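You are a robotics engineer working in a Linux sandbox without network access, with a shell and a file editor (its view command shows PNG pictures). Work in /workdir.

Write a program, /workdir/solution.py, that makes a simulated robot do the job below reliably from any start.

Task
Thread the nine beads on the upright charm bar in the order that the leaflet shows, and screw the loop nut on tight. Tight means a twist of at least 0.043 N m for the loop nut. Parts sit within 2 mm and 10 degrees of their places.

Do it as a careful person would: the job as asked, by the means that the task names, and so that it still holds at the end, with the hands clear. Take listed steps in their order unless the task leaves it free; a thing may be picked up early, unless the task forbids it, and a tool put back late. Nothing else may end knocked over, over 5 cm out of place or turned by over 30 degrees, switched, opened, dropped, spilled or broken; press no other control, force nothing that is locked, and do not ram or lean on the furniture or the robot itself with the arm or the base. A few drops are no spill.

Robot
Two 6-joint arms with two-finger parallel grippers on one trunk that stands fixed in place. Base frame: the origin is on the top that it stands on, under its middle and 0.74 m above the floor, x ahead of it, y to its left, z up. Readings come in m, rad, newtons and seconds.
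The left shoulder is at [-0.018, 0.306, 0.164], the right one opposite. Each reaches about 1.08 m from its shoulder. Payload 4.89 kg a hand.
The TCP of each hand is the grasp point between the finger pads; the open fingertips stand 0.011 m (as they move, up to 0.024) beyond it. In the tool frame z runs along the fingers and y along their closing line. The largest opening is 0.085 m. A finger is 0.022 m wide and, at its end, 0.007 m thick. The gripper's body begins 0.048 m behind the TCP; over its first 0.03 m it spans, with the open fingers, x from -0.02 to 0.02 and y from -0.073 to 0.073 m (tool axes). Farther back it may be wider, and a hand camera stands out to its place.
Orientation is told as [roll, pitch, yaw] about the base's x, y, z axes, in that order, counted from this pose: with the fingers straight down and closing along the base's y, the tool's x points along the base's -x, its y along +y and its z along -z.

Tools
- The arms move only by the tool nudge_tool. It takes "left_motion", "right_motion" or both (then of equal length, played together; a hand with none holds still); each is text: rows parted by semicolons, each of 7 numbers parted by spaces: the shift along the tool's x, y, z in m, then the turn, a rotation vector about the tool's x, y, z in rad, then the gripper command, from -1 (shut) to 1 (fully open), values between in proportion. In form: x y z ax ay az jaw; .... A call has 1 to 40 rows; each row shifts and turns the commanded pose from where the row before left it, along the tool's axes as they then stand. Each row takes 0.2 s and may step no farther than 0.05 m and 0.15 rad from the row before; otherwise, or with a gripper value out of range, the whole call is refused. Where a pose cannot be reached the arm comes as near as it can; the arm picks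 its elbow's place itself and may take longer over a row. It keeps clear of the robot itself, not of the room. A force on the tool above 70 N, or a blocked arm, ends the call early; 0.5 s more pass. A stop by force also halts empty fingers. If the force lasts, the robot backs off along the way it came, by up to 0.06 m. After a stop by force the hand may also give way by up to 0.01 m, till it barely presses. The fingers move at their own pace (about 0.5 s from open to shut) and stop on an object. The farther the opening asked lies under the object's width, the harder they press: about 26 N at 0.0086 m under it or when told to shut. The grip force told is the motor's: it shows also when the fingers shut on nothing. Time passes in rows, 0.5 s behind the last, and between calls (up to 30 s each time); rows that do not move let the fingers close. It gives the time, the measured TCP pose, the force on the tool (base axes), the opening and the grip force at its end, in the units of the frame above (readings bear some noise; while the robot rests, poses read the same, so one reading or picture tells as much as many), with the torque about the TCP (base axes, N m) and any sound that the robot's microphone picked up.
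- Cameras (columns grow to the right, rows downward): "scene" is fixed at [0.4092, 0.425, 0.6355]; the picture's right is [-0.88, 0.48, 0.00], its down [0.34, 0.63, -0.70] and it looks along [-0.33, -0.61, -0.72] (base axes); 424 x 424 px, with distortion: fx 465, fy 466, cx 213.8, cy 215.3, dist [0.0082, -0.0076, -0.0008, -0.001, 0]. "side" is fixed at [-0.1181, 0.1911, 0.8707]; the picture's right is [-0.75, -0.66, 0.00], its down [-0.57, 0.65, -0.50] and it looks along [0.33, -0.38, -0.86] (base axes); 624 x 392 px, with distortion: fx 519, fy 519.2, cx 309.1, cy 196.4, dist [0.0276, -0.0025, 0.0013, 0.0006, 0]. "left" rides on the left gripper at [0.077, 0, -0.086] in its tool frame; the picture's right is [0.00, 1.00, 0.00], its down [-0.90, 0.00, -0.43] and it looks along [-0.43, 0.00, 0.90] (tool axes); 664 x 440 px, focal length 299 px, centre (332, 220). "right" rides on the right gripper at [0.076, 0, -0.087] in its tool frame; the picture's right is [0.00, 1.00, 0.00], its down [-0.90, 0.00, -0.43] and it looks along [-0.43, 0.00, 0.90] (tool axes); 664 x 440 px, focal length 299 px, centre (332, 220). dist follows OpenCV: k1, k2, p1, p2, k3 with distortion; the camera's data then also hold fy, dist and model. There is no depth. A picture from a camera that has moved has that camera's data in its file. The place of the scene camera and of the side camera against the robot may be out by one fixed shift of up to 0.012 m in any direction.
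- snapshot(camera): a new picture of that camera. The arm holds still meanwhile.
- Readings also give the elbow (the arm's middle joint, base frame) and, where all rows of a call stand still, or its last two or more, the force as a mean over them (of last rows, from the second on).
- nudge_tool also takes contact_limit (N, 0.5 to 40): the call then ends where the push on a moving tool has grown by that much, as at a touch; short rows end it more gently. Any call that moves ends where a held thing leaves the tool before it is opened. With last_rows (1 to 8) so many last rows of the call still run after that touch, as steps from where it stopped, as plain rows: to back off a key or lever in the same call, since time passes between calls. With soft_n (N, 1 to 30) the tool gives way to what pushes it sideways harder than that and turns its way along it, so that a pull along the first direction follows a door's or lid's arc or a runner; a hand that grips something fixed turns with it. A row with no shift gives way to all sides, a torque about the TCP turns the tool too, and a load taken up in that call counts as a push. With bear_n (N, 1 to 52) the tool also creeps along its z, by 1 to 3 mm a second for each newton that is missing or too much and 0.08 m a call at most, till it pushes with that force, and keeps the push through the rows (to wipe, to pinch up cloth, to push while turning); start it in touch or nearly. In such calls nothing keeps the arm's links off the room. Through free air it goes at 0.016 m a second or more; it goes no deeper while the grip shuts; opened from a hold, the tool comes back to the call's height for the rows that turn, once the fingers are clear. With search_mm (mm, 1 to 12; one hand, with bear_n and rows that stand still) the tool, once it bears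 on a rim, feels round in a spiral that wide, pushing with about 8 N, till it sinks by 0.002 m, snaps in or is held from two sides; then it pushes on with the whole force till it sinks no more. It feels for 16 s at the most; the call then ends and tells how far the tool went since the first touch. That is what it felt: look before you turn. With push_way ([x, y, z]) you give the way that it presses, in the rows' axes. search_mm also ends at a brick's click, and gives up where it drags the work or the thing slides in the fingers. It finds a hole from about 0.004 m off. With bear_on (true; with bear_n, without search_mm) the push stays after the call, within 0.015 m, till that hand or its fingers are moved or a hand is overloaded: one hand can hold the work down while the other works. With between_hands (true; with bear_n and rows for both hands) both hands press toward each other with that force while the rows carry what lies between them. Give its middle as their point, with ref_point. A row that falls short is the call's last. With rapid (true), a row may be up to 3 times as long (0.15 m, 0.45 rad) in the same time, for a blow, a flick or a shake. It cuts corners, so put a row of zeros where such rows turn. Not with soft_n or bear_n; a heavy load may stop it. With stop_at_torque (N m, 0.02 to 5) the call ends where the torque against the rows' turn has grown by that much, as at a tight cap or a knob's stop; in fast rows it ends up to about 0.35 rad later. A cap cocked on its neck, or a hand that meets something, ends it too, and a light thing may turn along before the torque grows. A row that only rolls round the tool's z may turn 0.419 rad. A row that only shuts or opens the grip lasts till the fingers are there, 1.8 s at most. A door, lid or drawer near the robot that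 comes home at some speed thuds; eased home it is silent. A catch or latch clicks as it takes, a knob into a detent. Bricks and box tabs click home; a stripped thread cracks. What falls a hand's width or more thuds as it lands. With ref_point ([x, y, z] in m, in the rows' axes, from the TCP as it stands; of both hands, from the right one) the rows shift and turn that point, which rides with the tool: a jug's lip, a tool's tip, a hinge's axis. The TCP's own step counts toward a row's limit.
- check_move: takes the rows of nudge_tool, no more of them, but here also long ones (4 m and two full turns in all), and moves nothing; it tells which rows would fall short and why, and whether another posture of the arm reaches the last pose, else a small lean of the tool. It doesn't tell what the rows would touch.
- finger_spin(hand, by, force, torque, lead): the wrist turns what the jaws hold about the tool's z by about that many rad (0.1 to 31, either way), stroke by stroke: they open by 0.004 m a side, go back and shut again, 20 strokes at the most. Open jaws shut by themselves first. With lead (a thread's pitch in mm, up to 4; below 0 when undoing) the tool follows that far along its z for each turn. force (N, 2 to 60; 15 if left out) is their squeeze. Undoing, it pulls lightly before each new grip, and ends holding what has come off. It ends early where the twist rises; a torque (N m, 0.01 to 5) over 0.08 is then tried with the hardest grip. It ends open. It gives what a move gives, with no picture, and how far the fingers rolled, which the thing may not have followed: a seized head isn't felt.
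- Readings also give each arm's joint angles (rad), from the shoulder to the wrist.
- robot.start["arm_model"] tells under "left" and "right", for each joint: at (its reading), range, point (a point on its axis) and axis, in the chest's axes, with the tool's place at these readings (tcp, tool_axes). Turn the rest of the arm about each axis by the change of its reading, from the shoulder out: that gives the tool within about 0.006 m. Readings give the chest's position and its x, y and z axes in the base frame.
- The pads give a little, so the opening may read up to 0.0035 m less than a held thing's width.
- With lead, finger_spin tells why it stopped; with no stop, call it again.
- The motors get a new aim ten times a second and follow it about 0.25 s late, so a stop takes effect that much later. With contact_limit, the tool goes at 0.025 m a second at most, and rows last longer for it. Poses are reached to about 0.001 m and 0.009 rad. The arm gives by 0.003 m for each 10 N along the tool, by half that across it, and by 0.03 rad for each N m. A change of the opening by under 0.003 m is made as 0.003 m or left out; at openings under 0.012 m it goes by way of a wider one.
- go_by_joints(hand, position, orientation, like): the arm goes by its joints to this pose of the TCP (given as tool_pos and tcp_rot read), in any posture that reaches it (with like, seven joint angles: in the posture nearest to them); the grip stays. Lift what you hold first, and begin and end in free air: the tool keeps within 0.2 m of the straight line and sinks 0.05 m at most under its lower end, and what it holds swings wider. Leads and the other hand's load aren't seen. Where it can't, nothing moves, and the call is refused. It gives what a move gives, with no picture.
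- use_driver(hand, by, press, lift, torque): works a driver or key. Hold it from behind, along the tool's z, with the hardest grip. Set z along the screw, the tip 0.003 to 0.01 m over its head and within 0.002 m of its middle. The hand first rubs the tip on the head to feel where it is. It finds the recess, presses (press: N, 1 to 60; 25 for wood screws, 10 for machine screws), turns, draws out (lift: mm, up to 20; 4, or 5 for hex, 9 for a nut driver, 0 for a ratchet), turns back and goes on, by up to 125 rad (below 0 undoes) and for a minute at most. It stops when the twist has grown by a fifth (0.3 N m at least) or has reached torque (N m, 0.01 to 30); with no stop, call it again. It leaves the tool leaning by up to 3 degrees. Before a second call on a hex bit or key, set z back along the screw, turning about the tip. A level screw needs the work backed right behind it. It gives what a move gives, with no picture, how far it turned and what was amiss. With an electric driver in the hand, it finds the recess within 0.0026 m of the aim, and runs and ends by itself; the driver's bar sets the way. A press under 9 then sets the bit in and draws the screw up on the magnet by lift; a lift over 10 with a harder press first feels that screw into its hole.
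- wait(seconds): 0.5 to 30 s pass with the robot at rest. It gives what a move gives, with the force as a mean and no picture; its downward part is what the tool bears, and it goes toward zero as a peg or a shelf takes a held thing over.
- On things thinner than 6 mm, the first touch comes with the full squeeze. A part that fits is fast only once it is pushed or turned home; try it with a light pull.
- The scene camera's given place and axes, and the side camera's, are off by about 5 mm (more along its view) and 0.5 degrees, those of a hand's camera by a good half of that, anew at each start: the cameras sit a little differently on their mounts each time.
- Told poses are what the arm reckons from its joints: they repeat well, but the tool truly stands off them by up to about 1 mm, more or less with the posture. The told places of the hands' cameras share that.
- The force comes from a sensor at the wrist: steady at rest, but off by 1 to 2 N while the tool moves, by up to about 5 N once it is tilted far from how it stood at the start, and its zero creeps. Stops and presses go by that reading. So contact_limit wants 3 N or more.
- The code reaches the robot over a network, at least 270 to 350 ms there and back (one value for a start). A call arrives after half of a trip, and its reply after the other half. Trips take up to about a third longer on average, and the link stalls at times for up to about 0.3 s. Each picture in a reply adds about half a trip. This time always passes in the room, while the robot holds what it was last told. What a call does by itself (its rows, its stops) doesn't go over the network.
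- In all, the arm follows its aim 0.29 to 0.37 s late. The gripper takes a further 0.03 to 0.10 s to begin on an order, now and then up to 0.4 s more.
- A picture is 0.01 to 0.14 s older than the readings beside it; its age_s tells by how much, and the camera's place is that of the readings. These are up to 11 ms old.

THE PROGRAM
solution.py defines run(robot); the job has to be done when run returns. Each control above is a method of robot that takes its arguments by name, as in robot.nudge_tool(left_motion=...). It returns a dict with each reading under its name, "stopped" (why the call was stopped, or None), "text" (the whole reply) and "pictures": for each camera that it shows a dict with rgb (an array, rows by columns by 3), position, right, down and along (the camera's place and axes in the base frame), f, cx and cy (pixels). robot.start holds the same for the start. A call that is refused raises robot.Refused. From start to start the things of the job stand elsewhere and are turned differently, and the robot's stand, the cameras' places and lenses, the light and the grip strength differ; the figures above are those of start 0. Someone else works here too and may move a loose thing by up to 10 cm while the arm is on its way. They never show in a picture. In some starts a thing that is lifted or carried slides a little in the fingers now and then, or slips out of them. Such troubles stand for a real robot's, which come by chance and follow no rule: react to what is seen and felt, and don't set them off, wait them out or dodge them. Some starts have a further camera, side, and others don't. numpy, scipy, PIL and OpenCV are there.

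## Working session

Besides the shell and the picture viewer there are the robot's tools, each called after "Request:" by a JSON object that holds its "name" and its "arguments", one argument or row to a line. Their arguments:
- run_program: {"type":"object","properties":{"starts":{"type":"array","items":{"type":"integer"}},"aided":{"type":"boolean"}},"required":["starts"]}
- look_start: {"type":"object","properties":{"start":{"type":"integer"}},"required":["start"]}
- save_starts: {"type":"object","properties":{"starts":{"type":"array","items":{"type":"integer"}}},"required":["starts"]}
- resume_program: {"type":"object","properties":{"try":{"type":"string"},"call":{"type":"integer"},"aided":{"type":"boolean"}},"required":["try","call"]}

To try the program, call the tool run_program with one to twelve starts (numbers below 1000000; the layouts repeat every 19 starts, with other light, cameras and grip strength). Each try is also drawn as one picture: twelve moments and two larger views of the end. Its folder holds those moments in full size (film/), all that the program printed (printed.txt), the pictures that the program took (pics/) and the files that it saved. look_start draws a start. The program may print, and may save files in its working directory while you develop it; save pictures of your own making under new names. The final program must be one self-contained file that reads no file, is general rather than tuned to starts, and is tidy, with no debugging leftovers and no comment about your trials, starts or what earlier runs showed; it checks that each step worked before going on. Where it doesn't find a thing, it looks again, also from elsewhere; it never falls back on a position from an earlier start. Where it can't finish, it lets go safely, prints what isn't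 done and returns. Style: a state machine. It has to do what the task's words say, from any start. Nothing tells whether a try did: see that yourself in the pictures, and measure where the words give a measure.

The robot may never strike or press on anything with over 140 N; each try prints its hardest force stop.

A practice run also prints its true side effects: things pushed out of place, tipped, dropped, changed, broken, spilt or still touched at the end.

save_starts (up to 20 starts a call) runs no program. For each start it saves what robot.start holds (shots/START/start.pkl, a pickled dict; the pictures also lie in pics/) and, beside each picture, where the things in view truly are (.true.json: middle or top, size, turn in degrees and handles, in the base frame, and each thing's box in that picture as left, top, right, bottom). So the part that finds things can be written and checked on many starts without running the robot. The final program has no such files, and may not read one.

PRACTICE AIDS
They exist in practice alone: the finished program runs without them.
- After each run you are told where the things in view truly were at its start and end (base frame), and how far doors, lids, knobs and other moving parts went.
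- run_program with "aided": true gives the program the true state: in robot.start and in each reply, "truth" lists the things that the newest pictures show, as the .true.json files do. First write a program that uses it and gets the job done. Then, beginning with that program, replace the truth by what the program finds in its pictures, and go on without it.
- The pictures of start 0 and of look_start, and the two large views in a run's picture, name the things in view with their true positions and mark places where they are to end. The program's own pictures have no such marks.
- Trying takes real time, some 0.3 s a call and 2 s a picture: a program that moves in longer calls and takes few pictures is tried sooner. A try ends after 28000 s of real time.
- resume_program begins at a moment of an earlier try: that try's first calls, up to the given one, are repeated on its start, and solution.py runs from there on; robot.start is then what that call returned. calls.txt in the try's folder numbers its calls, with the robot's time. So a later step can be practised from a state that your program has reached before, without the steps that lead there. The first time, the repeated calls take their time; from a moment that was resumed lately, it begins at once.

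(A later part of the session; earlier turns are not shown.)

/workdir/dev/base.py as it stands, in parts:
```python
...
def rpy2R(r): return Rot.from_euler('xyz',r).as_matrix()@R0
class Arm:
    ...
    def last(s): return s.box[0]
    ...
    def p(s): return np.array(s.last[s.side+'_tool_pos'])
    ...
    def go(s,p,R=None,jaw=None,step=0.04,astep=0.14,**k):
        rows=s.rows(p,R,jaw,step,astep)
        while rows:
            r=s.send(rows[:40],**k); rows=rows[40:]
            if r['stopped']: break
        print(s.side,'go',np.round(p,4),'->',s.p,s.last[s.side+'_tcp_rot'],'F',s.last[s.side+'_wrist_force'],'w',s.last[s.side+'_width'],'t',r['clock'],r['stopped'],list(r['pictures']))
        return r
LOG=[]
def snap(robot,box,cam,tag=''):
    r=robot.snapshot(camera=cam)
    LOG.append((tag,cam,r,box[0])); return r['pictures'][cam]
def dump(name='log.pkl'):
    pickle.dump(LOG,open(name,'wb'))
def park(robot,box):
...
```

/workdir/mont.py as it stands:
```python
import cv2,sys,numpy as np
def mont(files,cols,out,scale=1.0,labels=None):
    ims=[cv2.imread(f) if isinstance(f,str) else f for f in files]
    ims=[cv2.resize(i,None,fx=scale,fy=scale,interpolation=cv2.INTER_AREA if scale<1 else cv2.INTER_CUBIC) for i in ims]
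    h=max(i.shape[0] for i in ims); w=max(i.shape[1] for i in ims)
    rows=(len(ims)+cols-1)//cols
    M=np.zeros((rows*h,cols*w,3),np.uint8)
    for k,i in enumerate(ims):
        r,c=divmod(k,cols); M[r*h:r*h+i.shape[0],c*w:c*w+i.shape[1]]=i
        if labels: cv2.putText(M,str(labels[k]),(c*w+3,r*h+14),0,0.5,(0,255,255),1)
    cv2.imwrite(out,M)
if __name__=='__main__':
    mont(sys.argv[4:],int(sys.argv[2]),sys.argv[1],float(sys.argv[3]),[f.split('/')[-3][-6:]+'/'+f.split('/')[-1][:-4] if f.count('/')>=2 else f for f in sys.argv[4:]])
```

Request:
{"name": "run_program", "arguments": {
  "starts": [0]
}}

```text
start 0: the program ran to its end; ended at 120 s after 83 calls; force stops 0; side effects: bead is still touched; picture: runs/005_start0/film.png
truly, at the start (base frame, m): ribbed bead middle [0.235, 0.038, 0.008], turned -92.0 degrees; barrel bead middle [0.122, -0.305, 0.011], turned -89.0 degrees; ring bead middle [0.283, -0.012, 0.008], turned -92.0 degrees; barrel bead middle [0.171, -0.256, 0.01], turned -89.0 degrees; drum bead middle [0.185, 0.04, 0.012], turned -92.0 degrees; barrel bead middle [0.183, -0.008, 0.01], turned -92.0 degrees; ring bead middle [0.172, -0.304, 0.008], turned -89.0 degrees; barrel bead middle [0.221, -0.255, 0.011], turned -89.0 degrees; ribbed bead middle [0.222, -0.303, 0.008], turned -89.0 degrees; loop nut middle [0.121, -0.257, 0.017], turned -64.0 degrees; charm leaflet middle [0.488, -0.127, 0.133], turned -91.0 degrees; charm bar middle [0.26, -0.142, 0.094], turned -90.0 degrees; spare bead middle [0.285, 0.036, 0.011], turned -92.0 degrees; square stone middle [0.325, 0.135, 0.01], turned -117.0 degrees; spare bead middle [0.233, -0.01, 0.01], turned -92.0 degrees; bead tray middle [0.234, 0.014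, 0.005], turned -92.0 degrees
truly, at the end (base frame, m): ribbed bead middle [0.259, -0.145, 0.2], turned -93.0 degrees; barrel bead middle [0.122, -0.305, 0.011], turned -89.0 degrees; ring bead middle [0.283, -0.012, 0.008], turned -92.0 degrees; barrel bead middle [0.171, -0.256, 0.01], turned -89.0 degrees; drum bead middle [0.185, 0.04, 0.012], turned -92.0 degrees; barrel bead middle [0.183, -0.008, 0.01], turned -92.0 degrees; ring bead middle [0.172, -0.304, 0.008], turned -89.0 degrees; barrel bead middle [0.221, -0.255, 0.011], turned -89.0 degrees; ribbed bead middle [0.222, -0.303, 0.008], turned -89.0 degrees; loop nut middle [0.121, -0.257, 0.017], turned -64.0 degrees; charm bar middle [0.26, -0.142, 0.094], turned -90.0 degrees; spare bead middle [0.233, -0.01, 0.01], turned -92.0 degrees; charm leaflet middle [0.488, -0.127, 0.133], turned -91.0 degrees; bead tray middle [0.234, 0.014, 0.005], turned -92.0 degrees; bead tray middle [0.172, -0.28, 0.005], turned -89.0 degrees; spare bead middle [0.285, 0.036, 0.011], turned -92.0 degrees
 as much as was asked; the commanded pose now lies on the row's line, as far along as the tool got []
left go [ 0.2598 -0.1406  0.22  ] -> [ 0.2601 -0.141   0.2196] [0.004, 0.005, 0.007] F [-0.6, 1.2, -0.1] w 0.0161 t 90.5 None []
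try 0 0.002
left go [ 0.26  -0.14   0.206] -> [ 0.2603 -0.1399  0.2066] [-0.002, -0.002, -0.002] F [-0.3, 0.3, 0.5] w 0.0161 t 92.1 None []
left go [ 0.26  -0.14   0.186] -> [ 0.2602 -0.1396  0.1999] [-0.002, -0.002, -0.002] F [-0.4, 0.3, 1.8] w 0.0161 t 94.1 stopped in row 6 (left hand): the force on the tool changed by as much as was asked; the commanded pose now lies on the row's line, as far along as the tool got []
left go [ 0.2602 -0.1396  0.22  ] -> [ 0.2602 -0.1395  0.22  ] [-0.002, -0.002, -0.002] F [0.3, 0.3, -0.3] w 0.0161 t 95.6 None []
try 0 0.003
left go [ 0.26  -0.139  0.206] -> [ 0.2601 -0.1396  0.2056] [-0.002, -0.002, -0.002] F [0.5, 0.1, 0.3] w 0.0161 t 97.1 None []
left go [ 0.26  -0.139  0.186] -> [ 0.2601 -0.1392  0.1998] [0.0, 0.0, 0.002] F [-0.1, 0.4, 1.0] w 0.0161 t 98.9 stopped in row 5 (left hand): the force on the tool changed by as much as was asked; the commanded pose now lies on the row's line, as far along as the tool got []
left go [ 0.2601 -0.1392  0.22  ] -> [ 0.2601 -0.1391  0.2198] [0.0, 0.0, 0.002] F [0.2, 0.7, -0.3] w 0.0161 t 100.4 None []
try 0 -0.001
left go [ 0.26  -0.143  0.206] -> [ 0.2595 -0.1428  0.2066] [0.0, 0.0, 0.002] F [0.1, 1.1, 0.8] w 0.0161 t 102.0 None []
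left go [ 0.26  -0.143  0.186] -> [ 0.2596 -0.1428  0.1848] [0.0, 0.0, 0.002] F [0.0, 0.3, 1.1] w 0.0161 t 105.1 None []
left go [ 0.2596 -0.1428  0.22  ] -> [ 0.2596 -0.1425  0.2207] [0.002, 0.007, -0.007] F [0.0, 0.0, -0.4] w 0.0161 t 106.8 None []
try 0 -0.002
left go [ 0.26  -0.144  0.206] -> [ 0.2599 -0.1443  0.2054] [-0.002, -0.002, 0.002] F [-0.7, 0.4, 0.6] w 0.0161 t 108.4 None []
left go [ 0.26  -0.144  0.186] -> [ 0.26   -0.1443  0.1868] [-0.002, 0.0, 0.002] F [-0.1, -0.1, 0.1] w 0.0161 t 111.4 None []
left go [ 0.26   -0.1443  0.22  ] -> [ 0.2599 -0.1443  0.22  ] [-0.002, 0.0, 0.002] F [-0.3, 0.3, 0.1] w 0.0161 t 113.1 None []
try 0 -0.003
left go [ 0.26  -0.145  0.206] -> [ 0.2611 -0.1446  0.2057] [-0.002, 0.0, 0.002] F [-0.1, 0.4, -0.1] w 0.0161 t 114.7 None []
left go [ 0.26  -0.145  0.186] -> [ 0.2598 -0.1445  0.1856] [0.005, -0.005, -0.007] F [0.0, 0.8, 0.6] w 0.0161 t 117.5 None []
left go [ 0.2598 -0.1445  0.22  ] -> [ 0.2597 -0.1451  0.2202] [0.0, 0.006, 0.002] F [0.2, 0.6, -0.2] w 0.0161 t 119.2 None []
```

```bash
cd /workdir; D=$(ls -d runs/* | tail -1); grep -v '^right\|^chest\|elbow' $D/printed.txt | cut -c1-300 | tail -n +9;  python3 mont.py view/a.png 3 1 $(ls $D/pics/*.png | tail -n +7 | head -12)
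```

```text
left go [0.312 0.038 0.06 ] -> [0.3132 0.0383 0.0596] [0.002, -0.002, 0.005] F [0.3, 0.1, 1.0] w 0.034 t 31.3 None []
left go [0.235 0.038 0.06 ] -> [0.2343 0.0383 0.0602] [0.002, -0.005, -0.004] F [-0.4, 0.8, 0.6] w 0.034 t 33.1 None []
left go [0.235 0.038 0.02 ] -> [0.2353 0.0375 0.0267] [0.002, -0.002, -0.003] F [-0.6, 0.4, 1.3] w 0.034 t 36.2 stopped in row 2 (left hand): the force on the tool changed by as much as was asked; the commanded pose now lies on the row's line, as far along as the tool got []
clock: 36.2
left_tool_pos: [0.2353, 0.0375, 0.0267]
left_tcp_rot: [0.002, -0.002, -0.003]
left_wrist_force: [-0.6, 0.4, 1.3]
left_wrist_torque: [-0.06, -0.11, -0.01]
left_width: 0.034
left_grasp_force: 0.5
left_joint angles: [0.819, 0.155, 0.0, 2.349, 2.505, 1.573, 0.815]
left joints allow a turn about the tool's z of: [3.84, -2.094]
stopped in row 2 (left hand): the force on the tool changed by as much as was asked; the commanded pose now lies on the row's line, as far along as the tool got
left go [0.235  0.038  0.0295] -> [0.2349 0.0381 0.0291] [0.005, 0.007, 0.005] F [-0.3, 0.3, 0.1] w 0.034 t 37.3 None []
left go [0.2349 0.0381 0.0291] -> [0.235  0.0381 0.029 ] [-0.005, -0.002, 0.0] F [0.5, 0.1, 0.0] w 0.0161 t 38.9 None []
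clock: 38.9
left_tool_pos: [0.235, 0.0381, 0.029]
left_tcp_rot: [-0.005, -0.002, 0.0]
left_wrist_force: [0.5, 0.1, 0.0]
left_wrist_torque: [0.0, 0.07, 0.01]
left_width: 0.0161
left_grasp_force: 17.7
left_joint angles: [0.815, 0.147, 0.0, 2.353, 2.503, 1.569, 0.815]
left joints allow a turn about the tool's z of: [3.84, -2.094]
left go [0.235 0.038 0.22 ] -> [0.2347 0.0383 0.2206] [-0.003, -0.002, -0.002] F [-0.3, 0.5, -0.1] w 0.0161 t 41.3 None []
left go [ 0.26  -0.142  0.22 ] -> [ 0.2604 -0.1422  0.2188] [0.002, 0.005, -0.002] F [0.0, 0.6, 0.0] w 0.0161 t 43.8 None []
left go [ 0.24  -0.142  0.207] -> [ 0.2402 -0.142   0.207 ] [-0.002, -0.003, -0.002] F [0.2, 0.7, 0.2] w 0.0161 t 45.4 None []
try 0 0
left go [ 0.26  -0.142  0.206] -> [ 0.2597 -0.1416  0.2061] [0.003, 0.005, 0.007] F [-0.3, -0.1, 0.3] w 0.0161 t 47.0 None []
left go [ 0.26  -0.142  0.186] -> [ 0.2598 -0.1421  0.1866] [-0.002, -0.004, -0.001] F [-0.2, 0.5, 0.6] w 0.0161 t 50.2 None []
left go [ 0.2598 -0.1421  0.22  ] -> [ 0.2599 -0.1418  0.2196] [-0.002, -0.004, -0.001] F [-0.1, 0.0, -0.3] w 0.0161 t 51.9 None []
try 0.001 0
left go [ 0.261 -0.142  0.206] -> [ 0.2607 -0.1421  0.2058] [0.004, 0.005, -0.002] F [-0.2, -0.1, 0.2] w 0.0161 t 53.5 None []
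left go [ 0.261 -0.142  0.186] -> [ 0.2607 -0.1426  0.1862] [-0.002, -0.002, -0.002] F [-0.3, 0.4, 0.4] w 0.0161 t 56.4 None []
left go [ 0.2607 -0.1426  0.22  ] -> [ 0.2605 -0.1422  0.2195] [-0.002, -0.003, -0.002] F [-0.4, 0.5, 0.4] w 0.0161 t 58.1 None []
try 0.002 0
left go [ 0.262 -0.142  0.206] -> [ 0.2621 -0.1419  0.2061] [0.003, 0.005, 0.007] F [-0.3, 1.0, 0.5] w 0.0161 t 59.8 None []
left go [ 0.262 -0.142  0.186] -> [ 0.2621 -0.142   0.1856] [-0.002, -0.003, -0.002] F [-0.4, 0.4, 0.7] w 0.0161 t 62.9 None []
left go [ 0.2621 -0.142   0.22  ] -> [ 0.2622 -0.142   0.2212] [-0.002, -0.003, -0.002] F [-0.1, 0.4, 0.1] w 0.0161 t 64.5 None []
try 0.003 0
left go [ 0.263 -0.142  0.206] -> [ 0.2633 -0.142   0.2058] [0.002, 0.005, -0.002] F [0.2, 0.5, 0.3] w 0.0161 t 66.1 None []
left go [ 0.263 -0.142  0.186] -> [ 0.2632 -0.1424  0.1998] [0.002, 0.005, -0.002] F [-0.1, 0.6, 1.4] w 0.0161 t 67.9 stopped in row 5 (left hand): the force on the tool changed by as much as was asked; the commanded pose now lies on the row's line, as far along as the tool got []
left go [ 0.2632 -0.1424  0.22  ] -> [ 0.2632 -0.1422  0.2201] [-0.002, -0.003, -0.002] F [0.1, 0.6, 0.3] w 0.0161 t 69.4 None []
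try -0.001 0
left go [ 0.259 -0.142  0.206] -> [ 0.2593 -0.1416  0.2061] [-0.002, -0.003, 0.007] F [-0.6, 0.4, 0.7] w 0.0161 t 71.0 None []
left go [ 0.259 -0.142  0.186] -> [ 0.2589 -0.1419  0.1855] [0.003, 0.005, -0.002] F [0.0, 0.7, 0.4] w 0.0161 t 74.2 None []
left go [ 0.2589 -0.1419  0.22  ] -> [ 0.2587 -0.142   0.221 ] [-0.002, -0.004, -0.002] F [0.1, 0.6, 0.2] w 0.0161 t 75.9 None []
try -0.002 0
left go [ 0.258 -0.142  0.206] -> [ 0.258  -0.1416  0.2056] [0.0, -0.002, -0.002] F [-0.2, 0.4, 0.5] w 0.0161 t 77.4 None []
left go [ 0.258 -0.142  0.186] -> [ 0.258  -0.1415  0.1998] [0.002, -0.001, -0.002] F [-0.2, 0.2, 1.5] w 0.0161 t 79.2 stopped in row 5 (left hand): the force on the tool changed by as much as was asked; the commanded pose now lies on the row's line, as far along as the tool got []
left go [ 0.258  -0.1415  0.22  ] -> [ 0.2582 -0.1419  0.22  ] [0.003, 0.007, 0.007] F [-0.3, 1.0, -0.1] w 0.0161 t 80.6 None []
try -0.003 0
left go [ 0.257 -0.142  0.206] -> [ 0.2569 -0.1423  0.2061] [0.0, -0.002, -0.002] F [0.3, 0.9, -0.3] w 0.0161 t 82.2 None []
left go [ 0.257 -0.142  0.186] -> [ 0.2569 -0.1421  0.1996] [0.0, -0.002, -0.002] F [0.3, 0.3, 1.2] w 0.0161 t 84.2 stopped in row 5 (left hand): the force on the tool changed by as much as was asked; the commanded pose now lies on the row's line, as far along as the tool got []
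left go [ 0.2569 -0.1421  0.22  ] -> [ 0.2568 -0.1423  0.2206] [0.0, -0.002, -0.002] F [-0.5, 0.5, 0.3] w 0.0161 t 85.7 None []
try 0 0.001
left go [ 0.26  -0.141  0.206] -> [ 0.2601 -0.1408  0.2057] [0.0, -0.002, -0.002] F [-0.5, 0.5, 0.4] w 0.0161 t 87.2 None []
left go [ 0.26  -0.141  0.186] -> [ 0.2598 -0.1406  0.1998] [0.0, -0.002, -0.002] F [-0.3, 0.2, 1.2] w 0.0161 t 89.0 stopped in row 5 (left hand): the force on the tool changed by as much as was asked; the commanded pose now lies on the row's line, as far along as the tool got []
left go [ 0.2598 -0.1406  0.22  ] -> [ 0.2601 -0.141   0.2196] [0.004, 0.005, 0.007] F [-0.6, 1.2, -0.1] w 0.0161 t 90.5 None []
try 0 0.002
left go [ 0.26  -0.14   0.206] -> [ 0.2603 -0.1399  0.2066] [-0.002, -0.002, -0.002] F [-0.3, 0.3, 0.5] w 0.0161 t 92.1 None []
left go [ 0.26  -0.14   0.186] -> [ 0.2602 -0.1396  0.1999] [-0.002, -0.002, -0.002] F [-0.4, 0.3, 1.8] w 0.0161 t 94.1 stopped in row 6 (left hand): the force on the tool changed by as much as was asked; the commanded pose now lies on the row's line, as far along as the tool got []
left go [ 0.2602 -0.1396  0.22  ] -> [ 0.2602 -0.1395  0.22  ] [-0.002, -0.002, -0.002] F [0.3, 0.3, -0.3] w 0.0161 t 95.6 None []
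try 0 0.003
left go [ 0.26  -0.139  0.206] -> [ 0.2601 -0.1396  0.2056] [-0.002, -0.002, -0.002] F [0.5, 0.1, 0.3] w 0.0161 t 97.1 None []
left go [ 0.26  -0.139  0.186] -> [ 0.2601 -0.1392  0.1998] [0.0, 0.0, 0.002] F [-0.1, 0.4, 1.0] w 0.0161 t 98.9 stopped in row 5 (left hand): the force on the tool changed by as much as was asked; the commanded pose now lies on the row's line, as far along as the tool got []
left go [ 0.2601 -0.1392  0.22  ] -> [ 0.2601 -0.1391  0.2198] [0.0, 0.0, 0.002] F [0.2, 0.7, -0.3] w 0.0161 t 100.4 None []
try 0 -0.001
left go [ 0.26  -0.143  0.206] -> [ 0.2595 -0.1428  0.2066] [0.0, 0.0, 0.002] F [0.1, 1.1, 0.8] w 0.0161 t 102.0 None []
left go [ 0.26  -0.143  0.186] -> [ 0.2596 -0.1428  0.1848] [0.0, 0.0, 0.002] F [0.0, 0.3, 1.1] w 0.0161 t 105.1 None []
left go [ 0.2596 -0.1428  0.22  ] -> [ 0.2596 -0.1425  0.2207] [0.002, 0.007, -0.007] F [0.0, 0.0, -0.4] w 0.0161 t 106.8 None []
try 0 -0.002
left go [ 0.26  -0.144  0.206] -> [ 0.2599 -0.1443  0.2054] [-0.002, -0.002, 0.002] F [-0.7, 0.4, 0.6] w 0.0161 t 108.4 None []
left go [ 0.26  -0.144  0.186] -> [ 0.26   -0.1443  0.1868] [-0.002, 0.0, 0.002] F [-0.1, -0.1, 0.1] w 0.0161 t 111.4 None []
left go [ 0.26   -0.1443  0.22  ] -> [ 0.2599 -0.1443  0.22  ] [-0.002, 0.0, 0.002] F [-0.3, 0.3, 0.1] w 0.0161 t 113.1 None []
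try 0 -0.003
left go [ 0.26  -0.145  0.206] -> [ 0.2611 -0.1446  0.2057] [-0.002, 0.0, 0.002] F [-0.1, 0.4, -0.1] w 0.0161 t 114.7 None []
left go [ 0.26  -0.145  0.186] -> [ 0.2598 -0.1445  0.1856] [0.005, -0.005, -0.007] F [0.0, 0.8, 0.6] w 0.0161 t 117.5 None []
left go [ 0.2598 -0.1445  0.22  ] -> [ 0.2597 -0.1451  0.2202] [0.0, 0.006, 0.002] F [0.2, 0.6, -0.2] w 0.0161 t 119.2 None []
```

View /workdir/view/a.png

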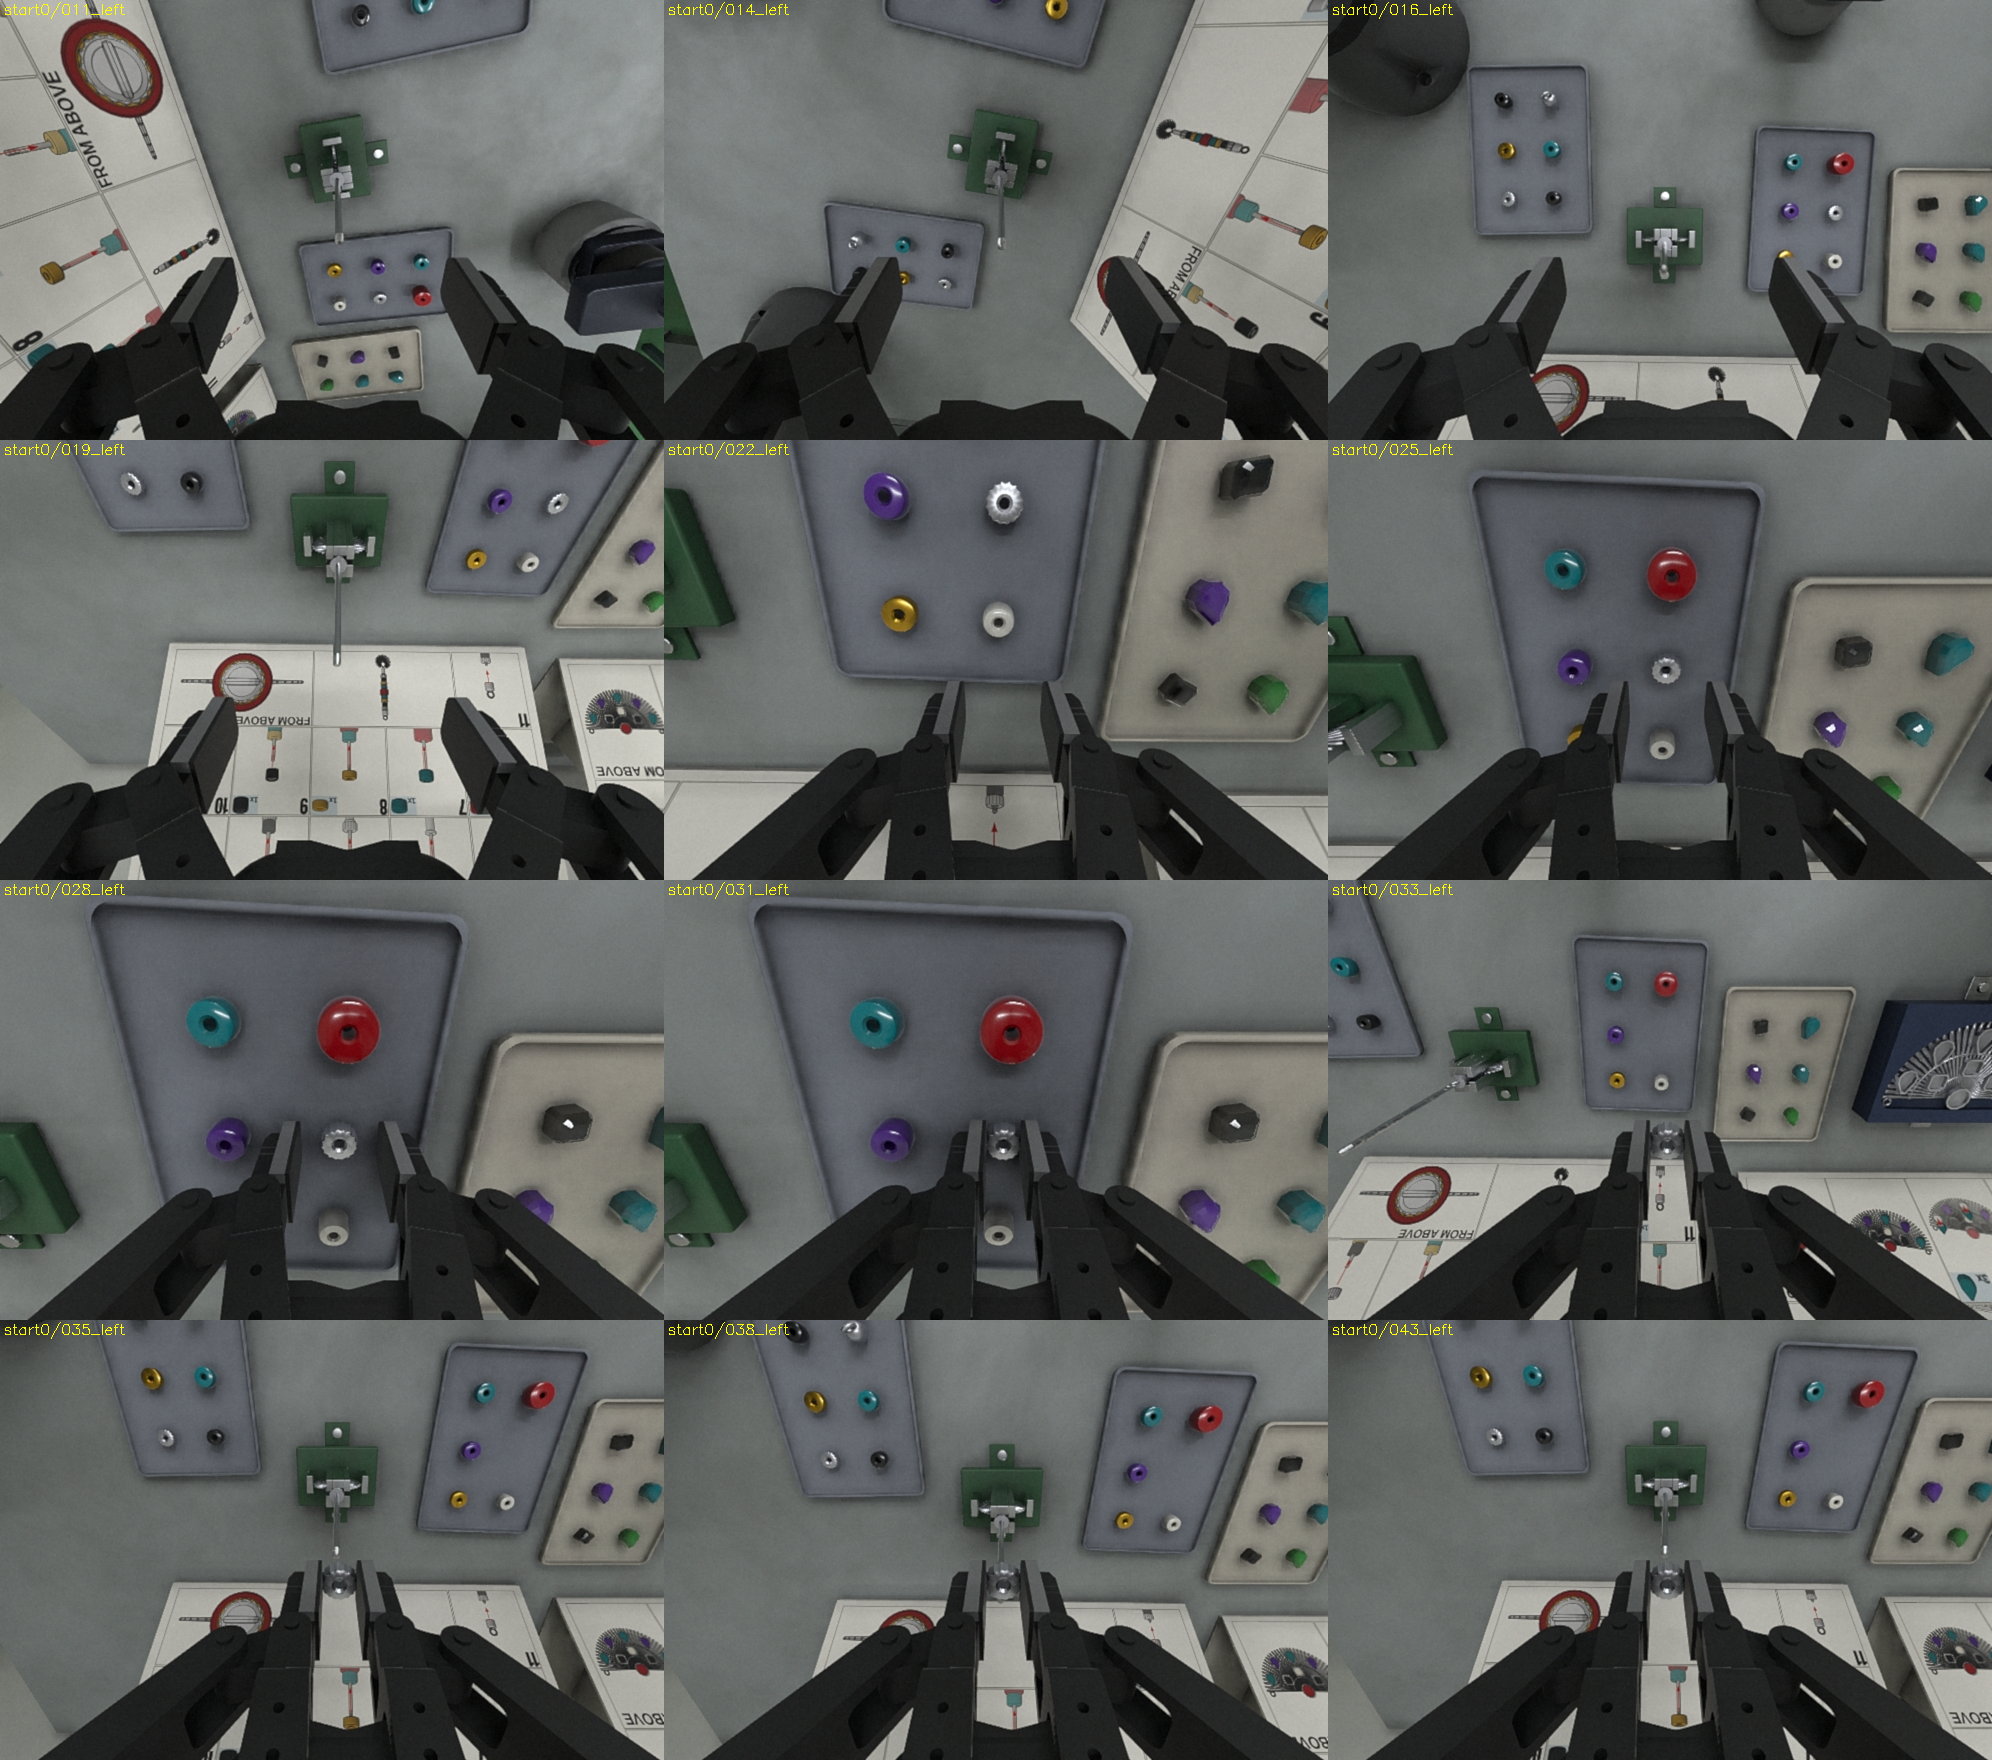

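```bash
cd /workdir; cat > dev/e4.py <<'E'
def J(w): return w/0.0425-1
def txt(rows): return ';'.join(' '.join('%.6f'%v for v in r) for r in rows)
KIND={('ribbed bead',0.016):'silver',('barrel bead',0.015):'black',('barrel bead',0.017):'teal',('ring bead',0.017):'gold',('drum bead',0.022):'red',('loop nut',0.014):'nut'}
DIM=dict(silver=(.016,.008),black=(.015,.013),teal=(.017,.012),gold=(.017,.008),red=(.022,.016),nut=(.014,.026))
def kind(t):
    for (n,d),k in KIND.items():
        if t['name']==n and abs(t['size'][0]-d)<0.0006: return k
def pose(yaw,lean): return Rot.from_euler('z',yaw).as_matrix()@rpy2R([0,lean,0])
def extra(r): return [l for l in r['text'].split('\n') if not l.startswith(('left_','right','chest','clock','left joints'))]
def run(robot):
  try: run2(robot)
  finally: dump()
def run2(robot):
    box=[robot.start]; L=Arm(robot,'left',box); R=Arm(robot,'right',box)
    park(robot,box)
    V=pose(0,0)
    def look(tag):
        snap(robot,box,'left',tag); return LOG[-1][2].get('truth')
    L.go([0.24,-0.09,0.33],pose(0,0.25),jaw=J(0.036)); T=look('over')
    bar=[t for t in T if t['name']=='charm bar'][0]; tip=np.array(bar['centre'][:2])
    L.go([*tip,0.22],V); look('cal')
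    for y in (1.4,-1.4):
        L.go([*tip,0.22],pose(y,0)); look('cal')
    L.go([*tip,0.22],pose(0,0.4)); look('cal')
    L.go([*tip,0.22],pose(0,-0.3)); look('cal')
    L.go([tip[0],-0.1,0.33],pose(0,-0.4)); look('leaflet')
    stack=0.068
    for k in ['silver','black','gold','teal','red','teal','gold','black','silver','nut']*1:
      for attempt in range(3):
        L.go([*L.p[:2],max(L.p[2],0.23)],jaw=J(0.036))
        L.go([0.24,-0.09,0.30],pose(0,0.25)); T=look('over')
        c=[t for t in T if kind(t)==k and t['centre'][2]<0.03]
        if not c: print('NONE',k); return
        b=c[0]['centre']; print('=====',k,c[0])
        found=None
        for lean in (0,0.15,-0.15,0.3,-0.3):
            for yaw in (0,0.6,-0.6,1.2,-1.2,-1.8,-2.4):
                Q=pose(yaw,lean); cam=np.array([b[0],b[1],0.03])+Q@[0.077,0,-0.086]
                if np.linalg.norm(cam[:2]-tip)<0.06: continue
                if abs((Q.T@np.r_[tip-b[:2],0])[1])>0 and np.linalg.norm(tip-b[:2])<0.06: continue
                rows=L.rows([b[0],b[1],0.23],Q,step=1,astep=1)+L.rows([b[0],b[1],0.02],Q,p0=np.array([b[0],b[1],0.23]),Rs=Q,step=0.07)
                r=robot.check_move(left_motion=txt(rows))
                if 'short' not in r['text']: found=(yaw,lean); break
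            if found: break
        print('grasp',found,r['text'])
        if not found: return
        Q=pose(*found); off=-Q[:,2]*0.02
        L.go(np.array([b[0],b[1],0.21])+off,Q)
        L.go(np.array([b[0],b[1],0.06])+off,Q); T=look('pre '+k)
        c=[t for t in T if kind(t)==k and t['centre'][2]<0.03]
        c.sort(key=lambda t:np.linalg.norm(np.array(t['centre'])-b))
        if not c or np.linalg.norm(np.array(c[0]['centre'])-b)>0.002: print('MOVED',b,c); continue
        L.go(np.array([b[0],b[1],0.018])+off,Q)
        L.go(np.array([b[0],b[1],-0.002])+off,Q,contact_limit=3,step=0.002)
        zf=L.p[2]
        L.go(L.p+[0,0,0.002],Q); look('at '+k)
        L.go(L.p,Q,jaw=J(DIM[k][0]-0.01)); look('held '+k)
        dz=L.p[2]-0.004
        L.go([*L.p[:2],0.23],Q)
        Q=pose(0,found[1]); off=-Q[:,2]*0.02
        L.go([tip[0]+off[0],tip[1],0.2+dz],Q); T=look('above '+k)
        print('INHAND',[ (t['centre'],t['tilt'],t['yaw']) for t in T if kind(t)==k])
        if L.last['left_width']<DIM[k][0]-0.005: print('LOST'); continue
        ok=False
        for d in [(0,0),(0,-1.5),(0,1.5),(1.5,0),(-1.5,0),(0,-3),(0,3)]:
            q=tip+np.array(d)*1e-3+off[:2]
            L.go([*q,0.18+dz],Q)
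            r=L.go([*q,0.168+dz],Q,contact_limit=3,step=0.002)
            if not r['stopped'] or L.p[2]<0.1738+dz: ok=True; break
        if not ok: print('NOT IN'); return
        tip=tip+np.array(d)*1e-3; look('on '+k)
        if k!='nut':
            L.go([*q,max(0.134,stack+dz-0.004)],Q,contact_limit=4,step=0.005); print('bottom at',L.p[2]-dz,'expected',stack); look('low '+k)
            L.go(L.p+[0,0,0.0005],Q,jaw=J(0.036)); look('free '+k)
            stack+=DIM[k][1]
            L.go([*L.p[:2],0.215],Q); T=look('after '+k)
            print('STACK',sorted([ (t['centre'][2],kind(t),t['centre'],t['tilt']) for t in T if kind(t) and t['centre'][2]>0.03]))
        else:
            for i in range(4):
                r=robot.finger_spin(hand='left',by=20,force=20,torque=0.05,lead=0.7); box[0]=r
                print('SPIN',L.p,r['left_tcp_rot'],r['left_wrist_force'],r['left_wrist_torque'],r['left_width'],r['clock'],r['stopped'],extra(r))
                T=look('spin'); print([t for t in T if kind(t)=='nut'])
                if r['stopped']: break
            L.go([*L.p[:2],0.25]); look('end')
        break
E
cat dev/base.py dev/e4.py > solution.py
```

```text
(no output)
```

Request:
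{"name": "run_program", "arguments": {
  "starts": [0],
  "aided": true
}}

```text
start 0: the program ran to its end; ended at 353 s after 291 calls; force stops 0; side effects: charm loop is still touched; picture: runs/006_start0/film.png
truly, at the start (base frame, m): ribbed bead middle [0.235, 0.038, 0.008], turned -92.0 degrees; barrel bead middle [0.122, -0.305, 0.011], turned -89.0 degrees; ring bead middle [0.283, -0.012, 0.008], turned -92.0 degrees; barrel bead middle [0.171, -0.256, 0.01], turned -89.0 degrees; drum bead middle [0.185, 0.04, 0.012], turned -92.0 degrees; barrel bead middle [0.183, -0.008, 0.01], turned -92.0 degrees; ring bead middle [0.172, -0.304, 0.008], turned -89.0 degrees; barrel bead middle [0.221, -0.255, 0.011], turned -89.0 degrees; ribbed bead middle [0.222, -0.303, 0.008], turned -89.0 degrees; loop nut middle [0.121, -0.257, 0.017], turned -64.0 degrees; charm leaflet middle [0.488, -0.127, 0.133], turned -91.0 degrees; charm bar middle [0.26, -0.142, 0.094], turned -90.0 degrees; spare bead middle [0.285, 0.036, 0.011], turned -92.0 degrees; square stone middle [0.325, 0.135, 0.01], turned -117.0 degrees; spare bead middle [0.233, -0.01, 0.01], turned -92.0 degrees; bead tray middle [0.234, 0.014, 0.005], turned -92.0 degrees
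truly, at the end (base frame, m): ribbed bead middle [0.26, -0.139, 0.075], turned -93.0 degrees; barrel bead middle [0.26, -0.14, 0.085], turned 11.0 degrees; ring bead middle [0.26, -0.14, 0.096], turned -94.0 degrees; barrel bead middle [0.261, -0.14, 0.106], turned -89.0 degrees; drum bead middle [0.26, -0.14, 0.12], turned -92.0 degrees; barrel bead middle [0.26, -0.14, 0.133], turned -111.0 degrees; ring bead middle [0.26, -0.139, 0.143], turned -88.0 degrees; barrel bead middle [0.26, -0.139, 0.154], turned -88.0 degrees; ribbed bead middle [0.26, -0.139, 0.164], turned -88.0 degrees; loop nut middle [0.26, -0.139, 0.187], turned -63.0 degrees; charm bar middle [0.26, -0.139, 0.094], turned -90.0 degrees; spare bead middle [0.233, -0.01, 0.01], turned -92.0 degrees; charm leaflet middle [0.488, -0.127, 0.133], turned -91.0 degrees; bead tray middle [0.234, 0.014, 0.005], turned -92.0 degrees; bead tray middle [0.172, -0.28, 0.005], turned -89.0 degrees; spare bead middle [0.285, 0.036, 0.011], turned -92.0 degrees
ft go [ 0.26   -0.1435  0.2044] -> [ 0.2601 -0.1438  0.2036] [0.005, 0.004, 0.009] F [0.2, 0.6, -1.0] w 0.0139 t 336.1 None []
left go [ 0.26   -0.1435  0.1924] -> [ 0.2599 -0.1435  0.1989] [0.002, -0.003, -0.001] F [-0.5, 0.6, 1.2] w 0.0139 t 338.0 stopped in row 5 (left hand): the force on the tool changed by as much as was asked; the commanded pose now lies on the row's line, as far along as the tool got []
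left go [ 0.26   -0.1405  0.2044] -> [ 0.2603 -0.1411  0.2036] [-0.005, 0.0, -0.002] F [-0.6, 0.6, 0.1] w 0.0139 t 339.1 None []
left go [ 0.26   -0.1405  0.1924] -> [ 0.2596 -0.1408  0.199 ] [0.002, 0.002, -0.002] F [0.2, 0.3, 0.9] w 0.0139 t 340.9 stopped in row 5 (left hand): the force on the tool changed by as much as was asked; the commanded pose now lies on the row's line, as far along as the tool got []
left go [ 0.2615 -0.142   0.2044] -> [ 0.2618 -0.1413  0.2039] [0.002, 0.003, -0.002] F [-0.6, -0.1, -0.6] w 0.0139 t 342.0 None []
left go [ 0.2615 -0.142   0.1924] -> [ 0.2617 -0.1416  0.1989] [0.002, 0.0, 0.002] F [0.1, 0.3, 0.9] w 0.0139 t 343.9 stopped in row 5 (left hand): the force on the tool changed by as much as was asked; the commanded pose now lies on the row's line, as far along as the tool got []
left go [ 0.2585 -0.142   0.2044] -> [ 0.259  -0.1422  0.2042] [0.0, 0.002, 0.002] F [0.0, 0.9, -0.6] w 0.0139 t 345.1 None []
left go [ 0.2585 -0.142   0.1924] -> [ 0.2586 -0.1422  0.1988] [-0.004, -0.005, 0.002] F [-0.3, 0.8, 0.9] w 0.0139 t 346.8 stopped in row 5 (left hand): the force on the tool changed by as much as was asked; the commanded pose now lies on the row's line, as far along as the tool got []
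left go [ 0.26   -0.145   0.2044] -> [ 0.2594 -0.1448  0.2044] [0.005, 0.002, 0.002] F [0.0, 1.0, -0.6] w 0.0139 t 347.9 None []
left go [ 0.26   -0.145   0.1924] -> [ 0.2601 -0.1449  0.1986] [0.003, 0.003, -0.002] F [-0.4, 0.5, 0.8] w 0.0139 t 349.9 stopped in row 5 (left hand): the force on the tool changed by as much as was asked; the commanded pose now lies on the row's line, as far along as the tool got []
left go [ 0.26   -0.139   0.2044] -> [ 0.2601 -0.1389  0.2044] [-0.007, -0.002, -0.002] F [-0.1, -0.8, -0.5] w 0.0139 t 351.0 None []
left go [ 0.26   -0.139   0.1924] -> [ 0.2598 -0.1389  0.1991] [-0.004, -0.003, -0.001] F [-0.6, 0.4, 1.5] w 0.0139 t 352.9 stopped in row 6 (left hand): the force on the tool changed by as much as was asked; the commanded pose now lies on the row's line, as far along as the tool got []
NOT IN
```

```bash
cd /workdir; D=$(ls -d runs/* | tail -1); grep -v '^left go.*None \[\]' $D/printed.txt | cut -c1-330 | sed 's/stopped in row.*/STOP/' | grep -v STACK
```

```text
right go [ 0.3257 -0.7776  0.42  ] -> [ 0.3255 -0.7773  0.4205] [-0.002, 0.0, 0.0] F [0.0, -0.1, -0.2] w 0.0852 t 1.2 None []
===== silver {'name': 'ribbed bead', 'centre': [0.235, 0.038, 0.008], 'size': [0.016, 0.016, 0.008], 'yaw': -92.0, 'tilt': 0, 'foot_top_z': [0.004, 0.012]}
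grasp (0, 0) every row is in reach
left go [0.235 0.038 0.018] -> [0.235  0.0375 0.0266] [0.0, -0.004, -0.002] F [0.2, 1.2, 1.2] w 0.036 t 41.1 STOP
INHAND [([0.26, -0.143, 0.204], 1, -93.0), ([0.222, -0.303, 0.008], 0, -89.0)]
bottom at 0.1093 expected 0.068
===== black {'name': 'barrel bead', 'centre': [0.122, -0.305, 0.011], 'size': [0.015, 0.015, 0.013], 'yaw': -89.0, 'tilt': 0, 'foot_top_z': [0.004, 0.017]}
grasp (-1.8, -0.15) every row is in reach
left go [ 0.1227 -0.3021  0.0178] -> [ 0.1231 -0.3021  0.0279] [-0.003, -0.148, -1.798] F [-0.4, 0.5, 1.5] w 0.036 t 79.4 STOP
INHAND [([0.261, -0.142, 0.206], 1, 14.0), ([0.221, -0.255, 0.011], 0, -89.0)]
bottom at 0.1078 expected 0.07600000000000001
===== gold {'name': 'ring bead', 'centre': [0.283, -0.012, 0.008], 'size': [0.017, 0.017, 0.008], 'yaw': -92.0, 'tilt': 0, 'foot_top_z': [0.004, 0.012]}
grasp (0, 0) every row is in reach
left go [ 0.283 -0.012  0.018] -> [ 0.2829 -0.0132  0.0268] [0.0, 0.0, 0.002] F [-0.3, -0.5, 0.8] w 0.036 t 111.4 STOP
INHAND [([0.26, -0.143, 0.204], 0, -92.0), ([0.172, -0.304, 0.008], 0, -89.0)]
bottom at 0.1093 expected 0.08900000000000001
===== teal {'name': 'barrel bead', 'centre': [0.171, -0.256, 0.01], 'size': [0.017, 0.017, 0.012], 'yaw': -89.0, 'tilt': 0, 'foot_top_z': [0.004, 0.016]}
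grasp (0, 0) every row is in reach
left go [ 0.171 -0.256  0.018] -> [ 0.1712 -0.2559  0.0263] [0.004, -0.002, -0.003] F [-0.1, 0.4, 1.3] w 0.036 t 141.9 STOP
INHAND [([0.259, -0.142, 0.204], 1, -89.0), ([0.183, -0.008, 0.01], 0, -92.0)]
bottom at 0.10969999999999999 expected 0.097
===== red {'name': 'drum bead', 'centre': [0.185, 0.04, 0.012], 'size': [0.022, 0.022, 0.016], 'yaw': -92.0, 'tilt': 0, 'foot_top_z': [0.004, 0.02]}
grasp (0, 0) every row is in reach
left go [0.185 0.04  0.018] -> [0.1856 0.0399 0.0266] [-0.005, -0.002, -0.005] F [-0.4, 0.4, 1.6] w 0.036 t 172.8 STOP
INHAND [([0.259, -0.143, 0.208], 0, -92.0)]
left go [ 0.26  -0.142  0.134] -> [ 0.2594 -0.1412  0.1362] [-0.007, 0.002, 0.004] F [-0.2, 0.7, 2.3] w 0.0221 t 188.4 STOP
bottom at 0.11149999999999999 expected 0.109
===== teal {'name': 'barrel bead', 'centre': [0.183, -0.008, 0.01], 'size': [0.017, 0.017, 0.012], 'yaw': -92.0, 'tilt': 0, 'foot_top_z': [0.004, 0.016]}
grasp (0, 0) every row is in reach
left go [ 0.183 -0.008  0.018] -> [ 0.1831 -0.0076  0.0264] [0.004, 0.002, 0.005] F [-0.1, -0.8, 1.0] w 0.036 t 203.3 STOP
INHAND [([0.26, -0.142, 0.106], 2, -89.0), ([0.26, -0.142, 0.206], 1, -112.0)]
left go [ 0.26   -0.142   0.1457] -> [ 0.2597 -0.1422  0.1516] [0.0, -0.002, -0.004] F [0.3, 0.3, 2.7] w 0.0168 t 218.1 STOP
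bottom at 0.1269 expected 0.125
===== gold {'name': 'ring bead', 'centre': [0.172, -0.304, 0.008], 'size': [0.017, 0.017, 0.008], 'yaw': -89.0, 'tilt': 0, 'foot_top_z': [0.004, 0.012]}
grasp (0, 0) every row is in reach
left go [ 0.172 -0.304  0.018] -> [ 0.1719 -0.3042  0.0265] [-0.004, 0.005, -0.002] F [0.1, 0.1, 1.6] w 0.0355 t 234.5 STOP
INHAND [([0.26, -0.143, 0.096], 2, -94.0), ([0.261, -0.142, 0.204], 0, -89.0)]
left go [ 0.26   -0.142   0.1573] -> [ 0.2607 -0.1426  0.1639] [0.002, 0.0, 0.007] F [-0.9, 0.6, 1.5] w 0.0168 t 249.1 STOP
bottom at 0.1396 expected 0.137
===== black {'name': 'barrel bead', 'centre': [0.221, -0.255, 0.011], 'size': [0.015, 0.015, 0.013], 'yaw': -89.0, 'tilt': 0, 'foot_top_z': [0.004, 0.017]}
grasp (0, 0) every row is in reach
left go [ 0.221 -0.255  0.018] -> [ 0.2214 -0.2547  0.0263] [0.0, 0.001, -0.002] F [-0.3, -0.1, 1.8] w 0.036 t 264.4 STOP
INHAND [([0.261, -0.142, 0.085], 2, 10.0), ([0.26, -0.142, 0.206], 1, -89.0)]
left go [ 0.26   -0.142   0.1655] -> [ 0.2604 -0.1419  0.1714] [0.0, -0.002, 0.007] F [-0.3, 0.5, 2.0] w 0.0149 t 278.8 STOP
bottom at 0.1469 expected 0.14500000000000002
===== silver {'name': 'ribbed bead', 'centre': [0.222, -0.303, 0.008], 'size': [0.016, 0.016, 0.008], 'yaw': -89.0, 'tilt': 0, 'foot_top_z': [0.004, 0.012]}
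grasp (0, 0) every row is in reach
left go [ 0.222 -0.303  0.018] -> [ 0.2222 -0.3032  0.0264] [0.005, 0.0, -0.001] F [0.1, 0.1, 1.7] w 0.036 t 294.9 STOP
INHAND [([0.26, -0.141, 0.075], 2, -93.0), ([0.261, -0.142, 0.204], 1, -89.0)]
left go [ 0.26   -0.142   0.1785] -> [ 0.2606 -0.1421  0.1843] [0.0, 0.002, 0.0] F [-0.3, 0.4, 2.0] w 0.0161 t 308.4 STOP
bottom at 0.1598 expected 0.15800000000000003
===== nut {'name': 'loop nut', 'centre': [0.121, -0.257, 0.017], 'size': [0.014, 0.014, 0.026], 'yaw': -64.0, 'tilt': 0, 'foot_top_z': [0.004, 0.03]}
grasp (0, 0) every row is in reach
left go [ 0.121 -0.257  0.018] -> [ 0.1211 -0.257   0.0263] [0.002, 0.0, 0.0] F [-0.4, 0.0, 1.0] w 0.036 t 324.3 STOP
INHAND [([0.26, -0.142, 0.212], 1, -64.0)]
left go [ 0.26   -0.142   0.1924] -> [ 0.2601 -0.1417  0.1989] [-0.002, -0.003, -0.002] F [-0.3, 0.3, 0.7] w 0.0139 t 335.1 STOP
left go [ 0.26   -0.1435  0.1924] -> [ 0.2599 -0.1435  0.1989] [0.002, -0.003, -0.001] F [-0.5, 0.6, 1.2] w 0.0139 t 338.0 STOP
left go [ 0.26   -0.1405  0.1924] -> [ 0.2596 -0.1408  0.199 ] [0.002, 0.002, -0.002] F [0.2, 0.3, 0.9] w 0.0139 t 340.9 STOP
left go [ 0.2615 -0.142   0.1924] -> [ 0.2617 -0.1416  0.1989] [0.002, 0.0, 0.002] F [0.1, 0.3, 0.9] w 0.0139 t 343.9 STOP
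left go [ 0.2585 -0.142   0.1924] -> [ 0.2586 -0.1422  0.1988] [-0.004, -0.005, 0.002] F [-0.3, 0.8, 0.9] w 0.0139 t 346.8 STOP
left go [ 0.26   -0.145   0.1924] -> [ 0.2601 -0.1449  0.1986] [0.003, 0.003, -0.002] F [-0.4, 0.5, 0.8] w 0.0139 t 349.9 STOP
left go [ 0.26   -0.139   0.1924] -> [ 0.2598 -0.1389  0.1991] [-0.004, -0.003, -0.001] F [-0.6, 0.4, 1.5] w 0.0139 t 352.9 STOP
NOT IN
```

```bash
cd /workdir; cat > lg.py <<'E'
import pickle,cv2,numpy as np,sys,glob
from mont import mont
def load(n):
    d=glob.glob('runs/%03d_*'%n)[0]
    return pickle.load(open(d+'/log.pkl','rb'))
def img(e): return np.ascontiguousarray(e[2]['pictures'][e[1]]['rgb'][:,:,::-1])
def crops(n,pref,x,y,w,h,s,cols,out='view/a.png'):
    Lg=load(n); es=[(i,e) for i,e in enumerate(Lg) if e[0].startswith(pref)]
    mont([cv2.resize(img(e)[y-h//2:y+h//2,x-w//2:x+w//2],None,fx=s,fy=s,interpolation=cv2.INTER_CUBIC) for i,e in es],cols,out,1,['%d %s'%(i,e[0]) for i,e in es])
E
python3 -c "
from lg import *
crops(6,('above','after'),338,235,80,130,3,7)
crops(6,('pre','held','on'),338,245,70,80,2.7,9,'view/b.png')
"; tail -25 runs/006_start0/calls.txt | tr '\n' ';'
```

```text
267 319.9 s nudge_tool;268 320.2 s snapshot;269 321.7 s nudge_tool;270 324.3 s nudge_tool;271 325.4 s nudge_tool;272 325.7 s snapshot;273 327.0 s nudge_tool;274 327.3 s snapshot;275 329.6 s nudge_tool;276 331.7 s nudge_tool;277 332.0 s snapshot;278 333.2 s nudge_tool;279 335.1 s nudge_tool;280 336.1 s nudge_tool;281 338.0 s nudge_tool;282 339.1 s nudge_tool;283 340.9 s nudge_tool;284 342.0 s nudge_tool;285 343.9 s nudge_tool;286 345.1 s nudge_tool;287 346.8 s nudge_tool;288 347.9 s nudge_tool;289 349.9 s nudge_tool;290 351.0 s nudge_tool;291 352.9 s nudge_tool;
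```

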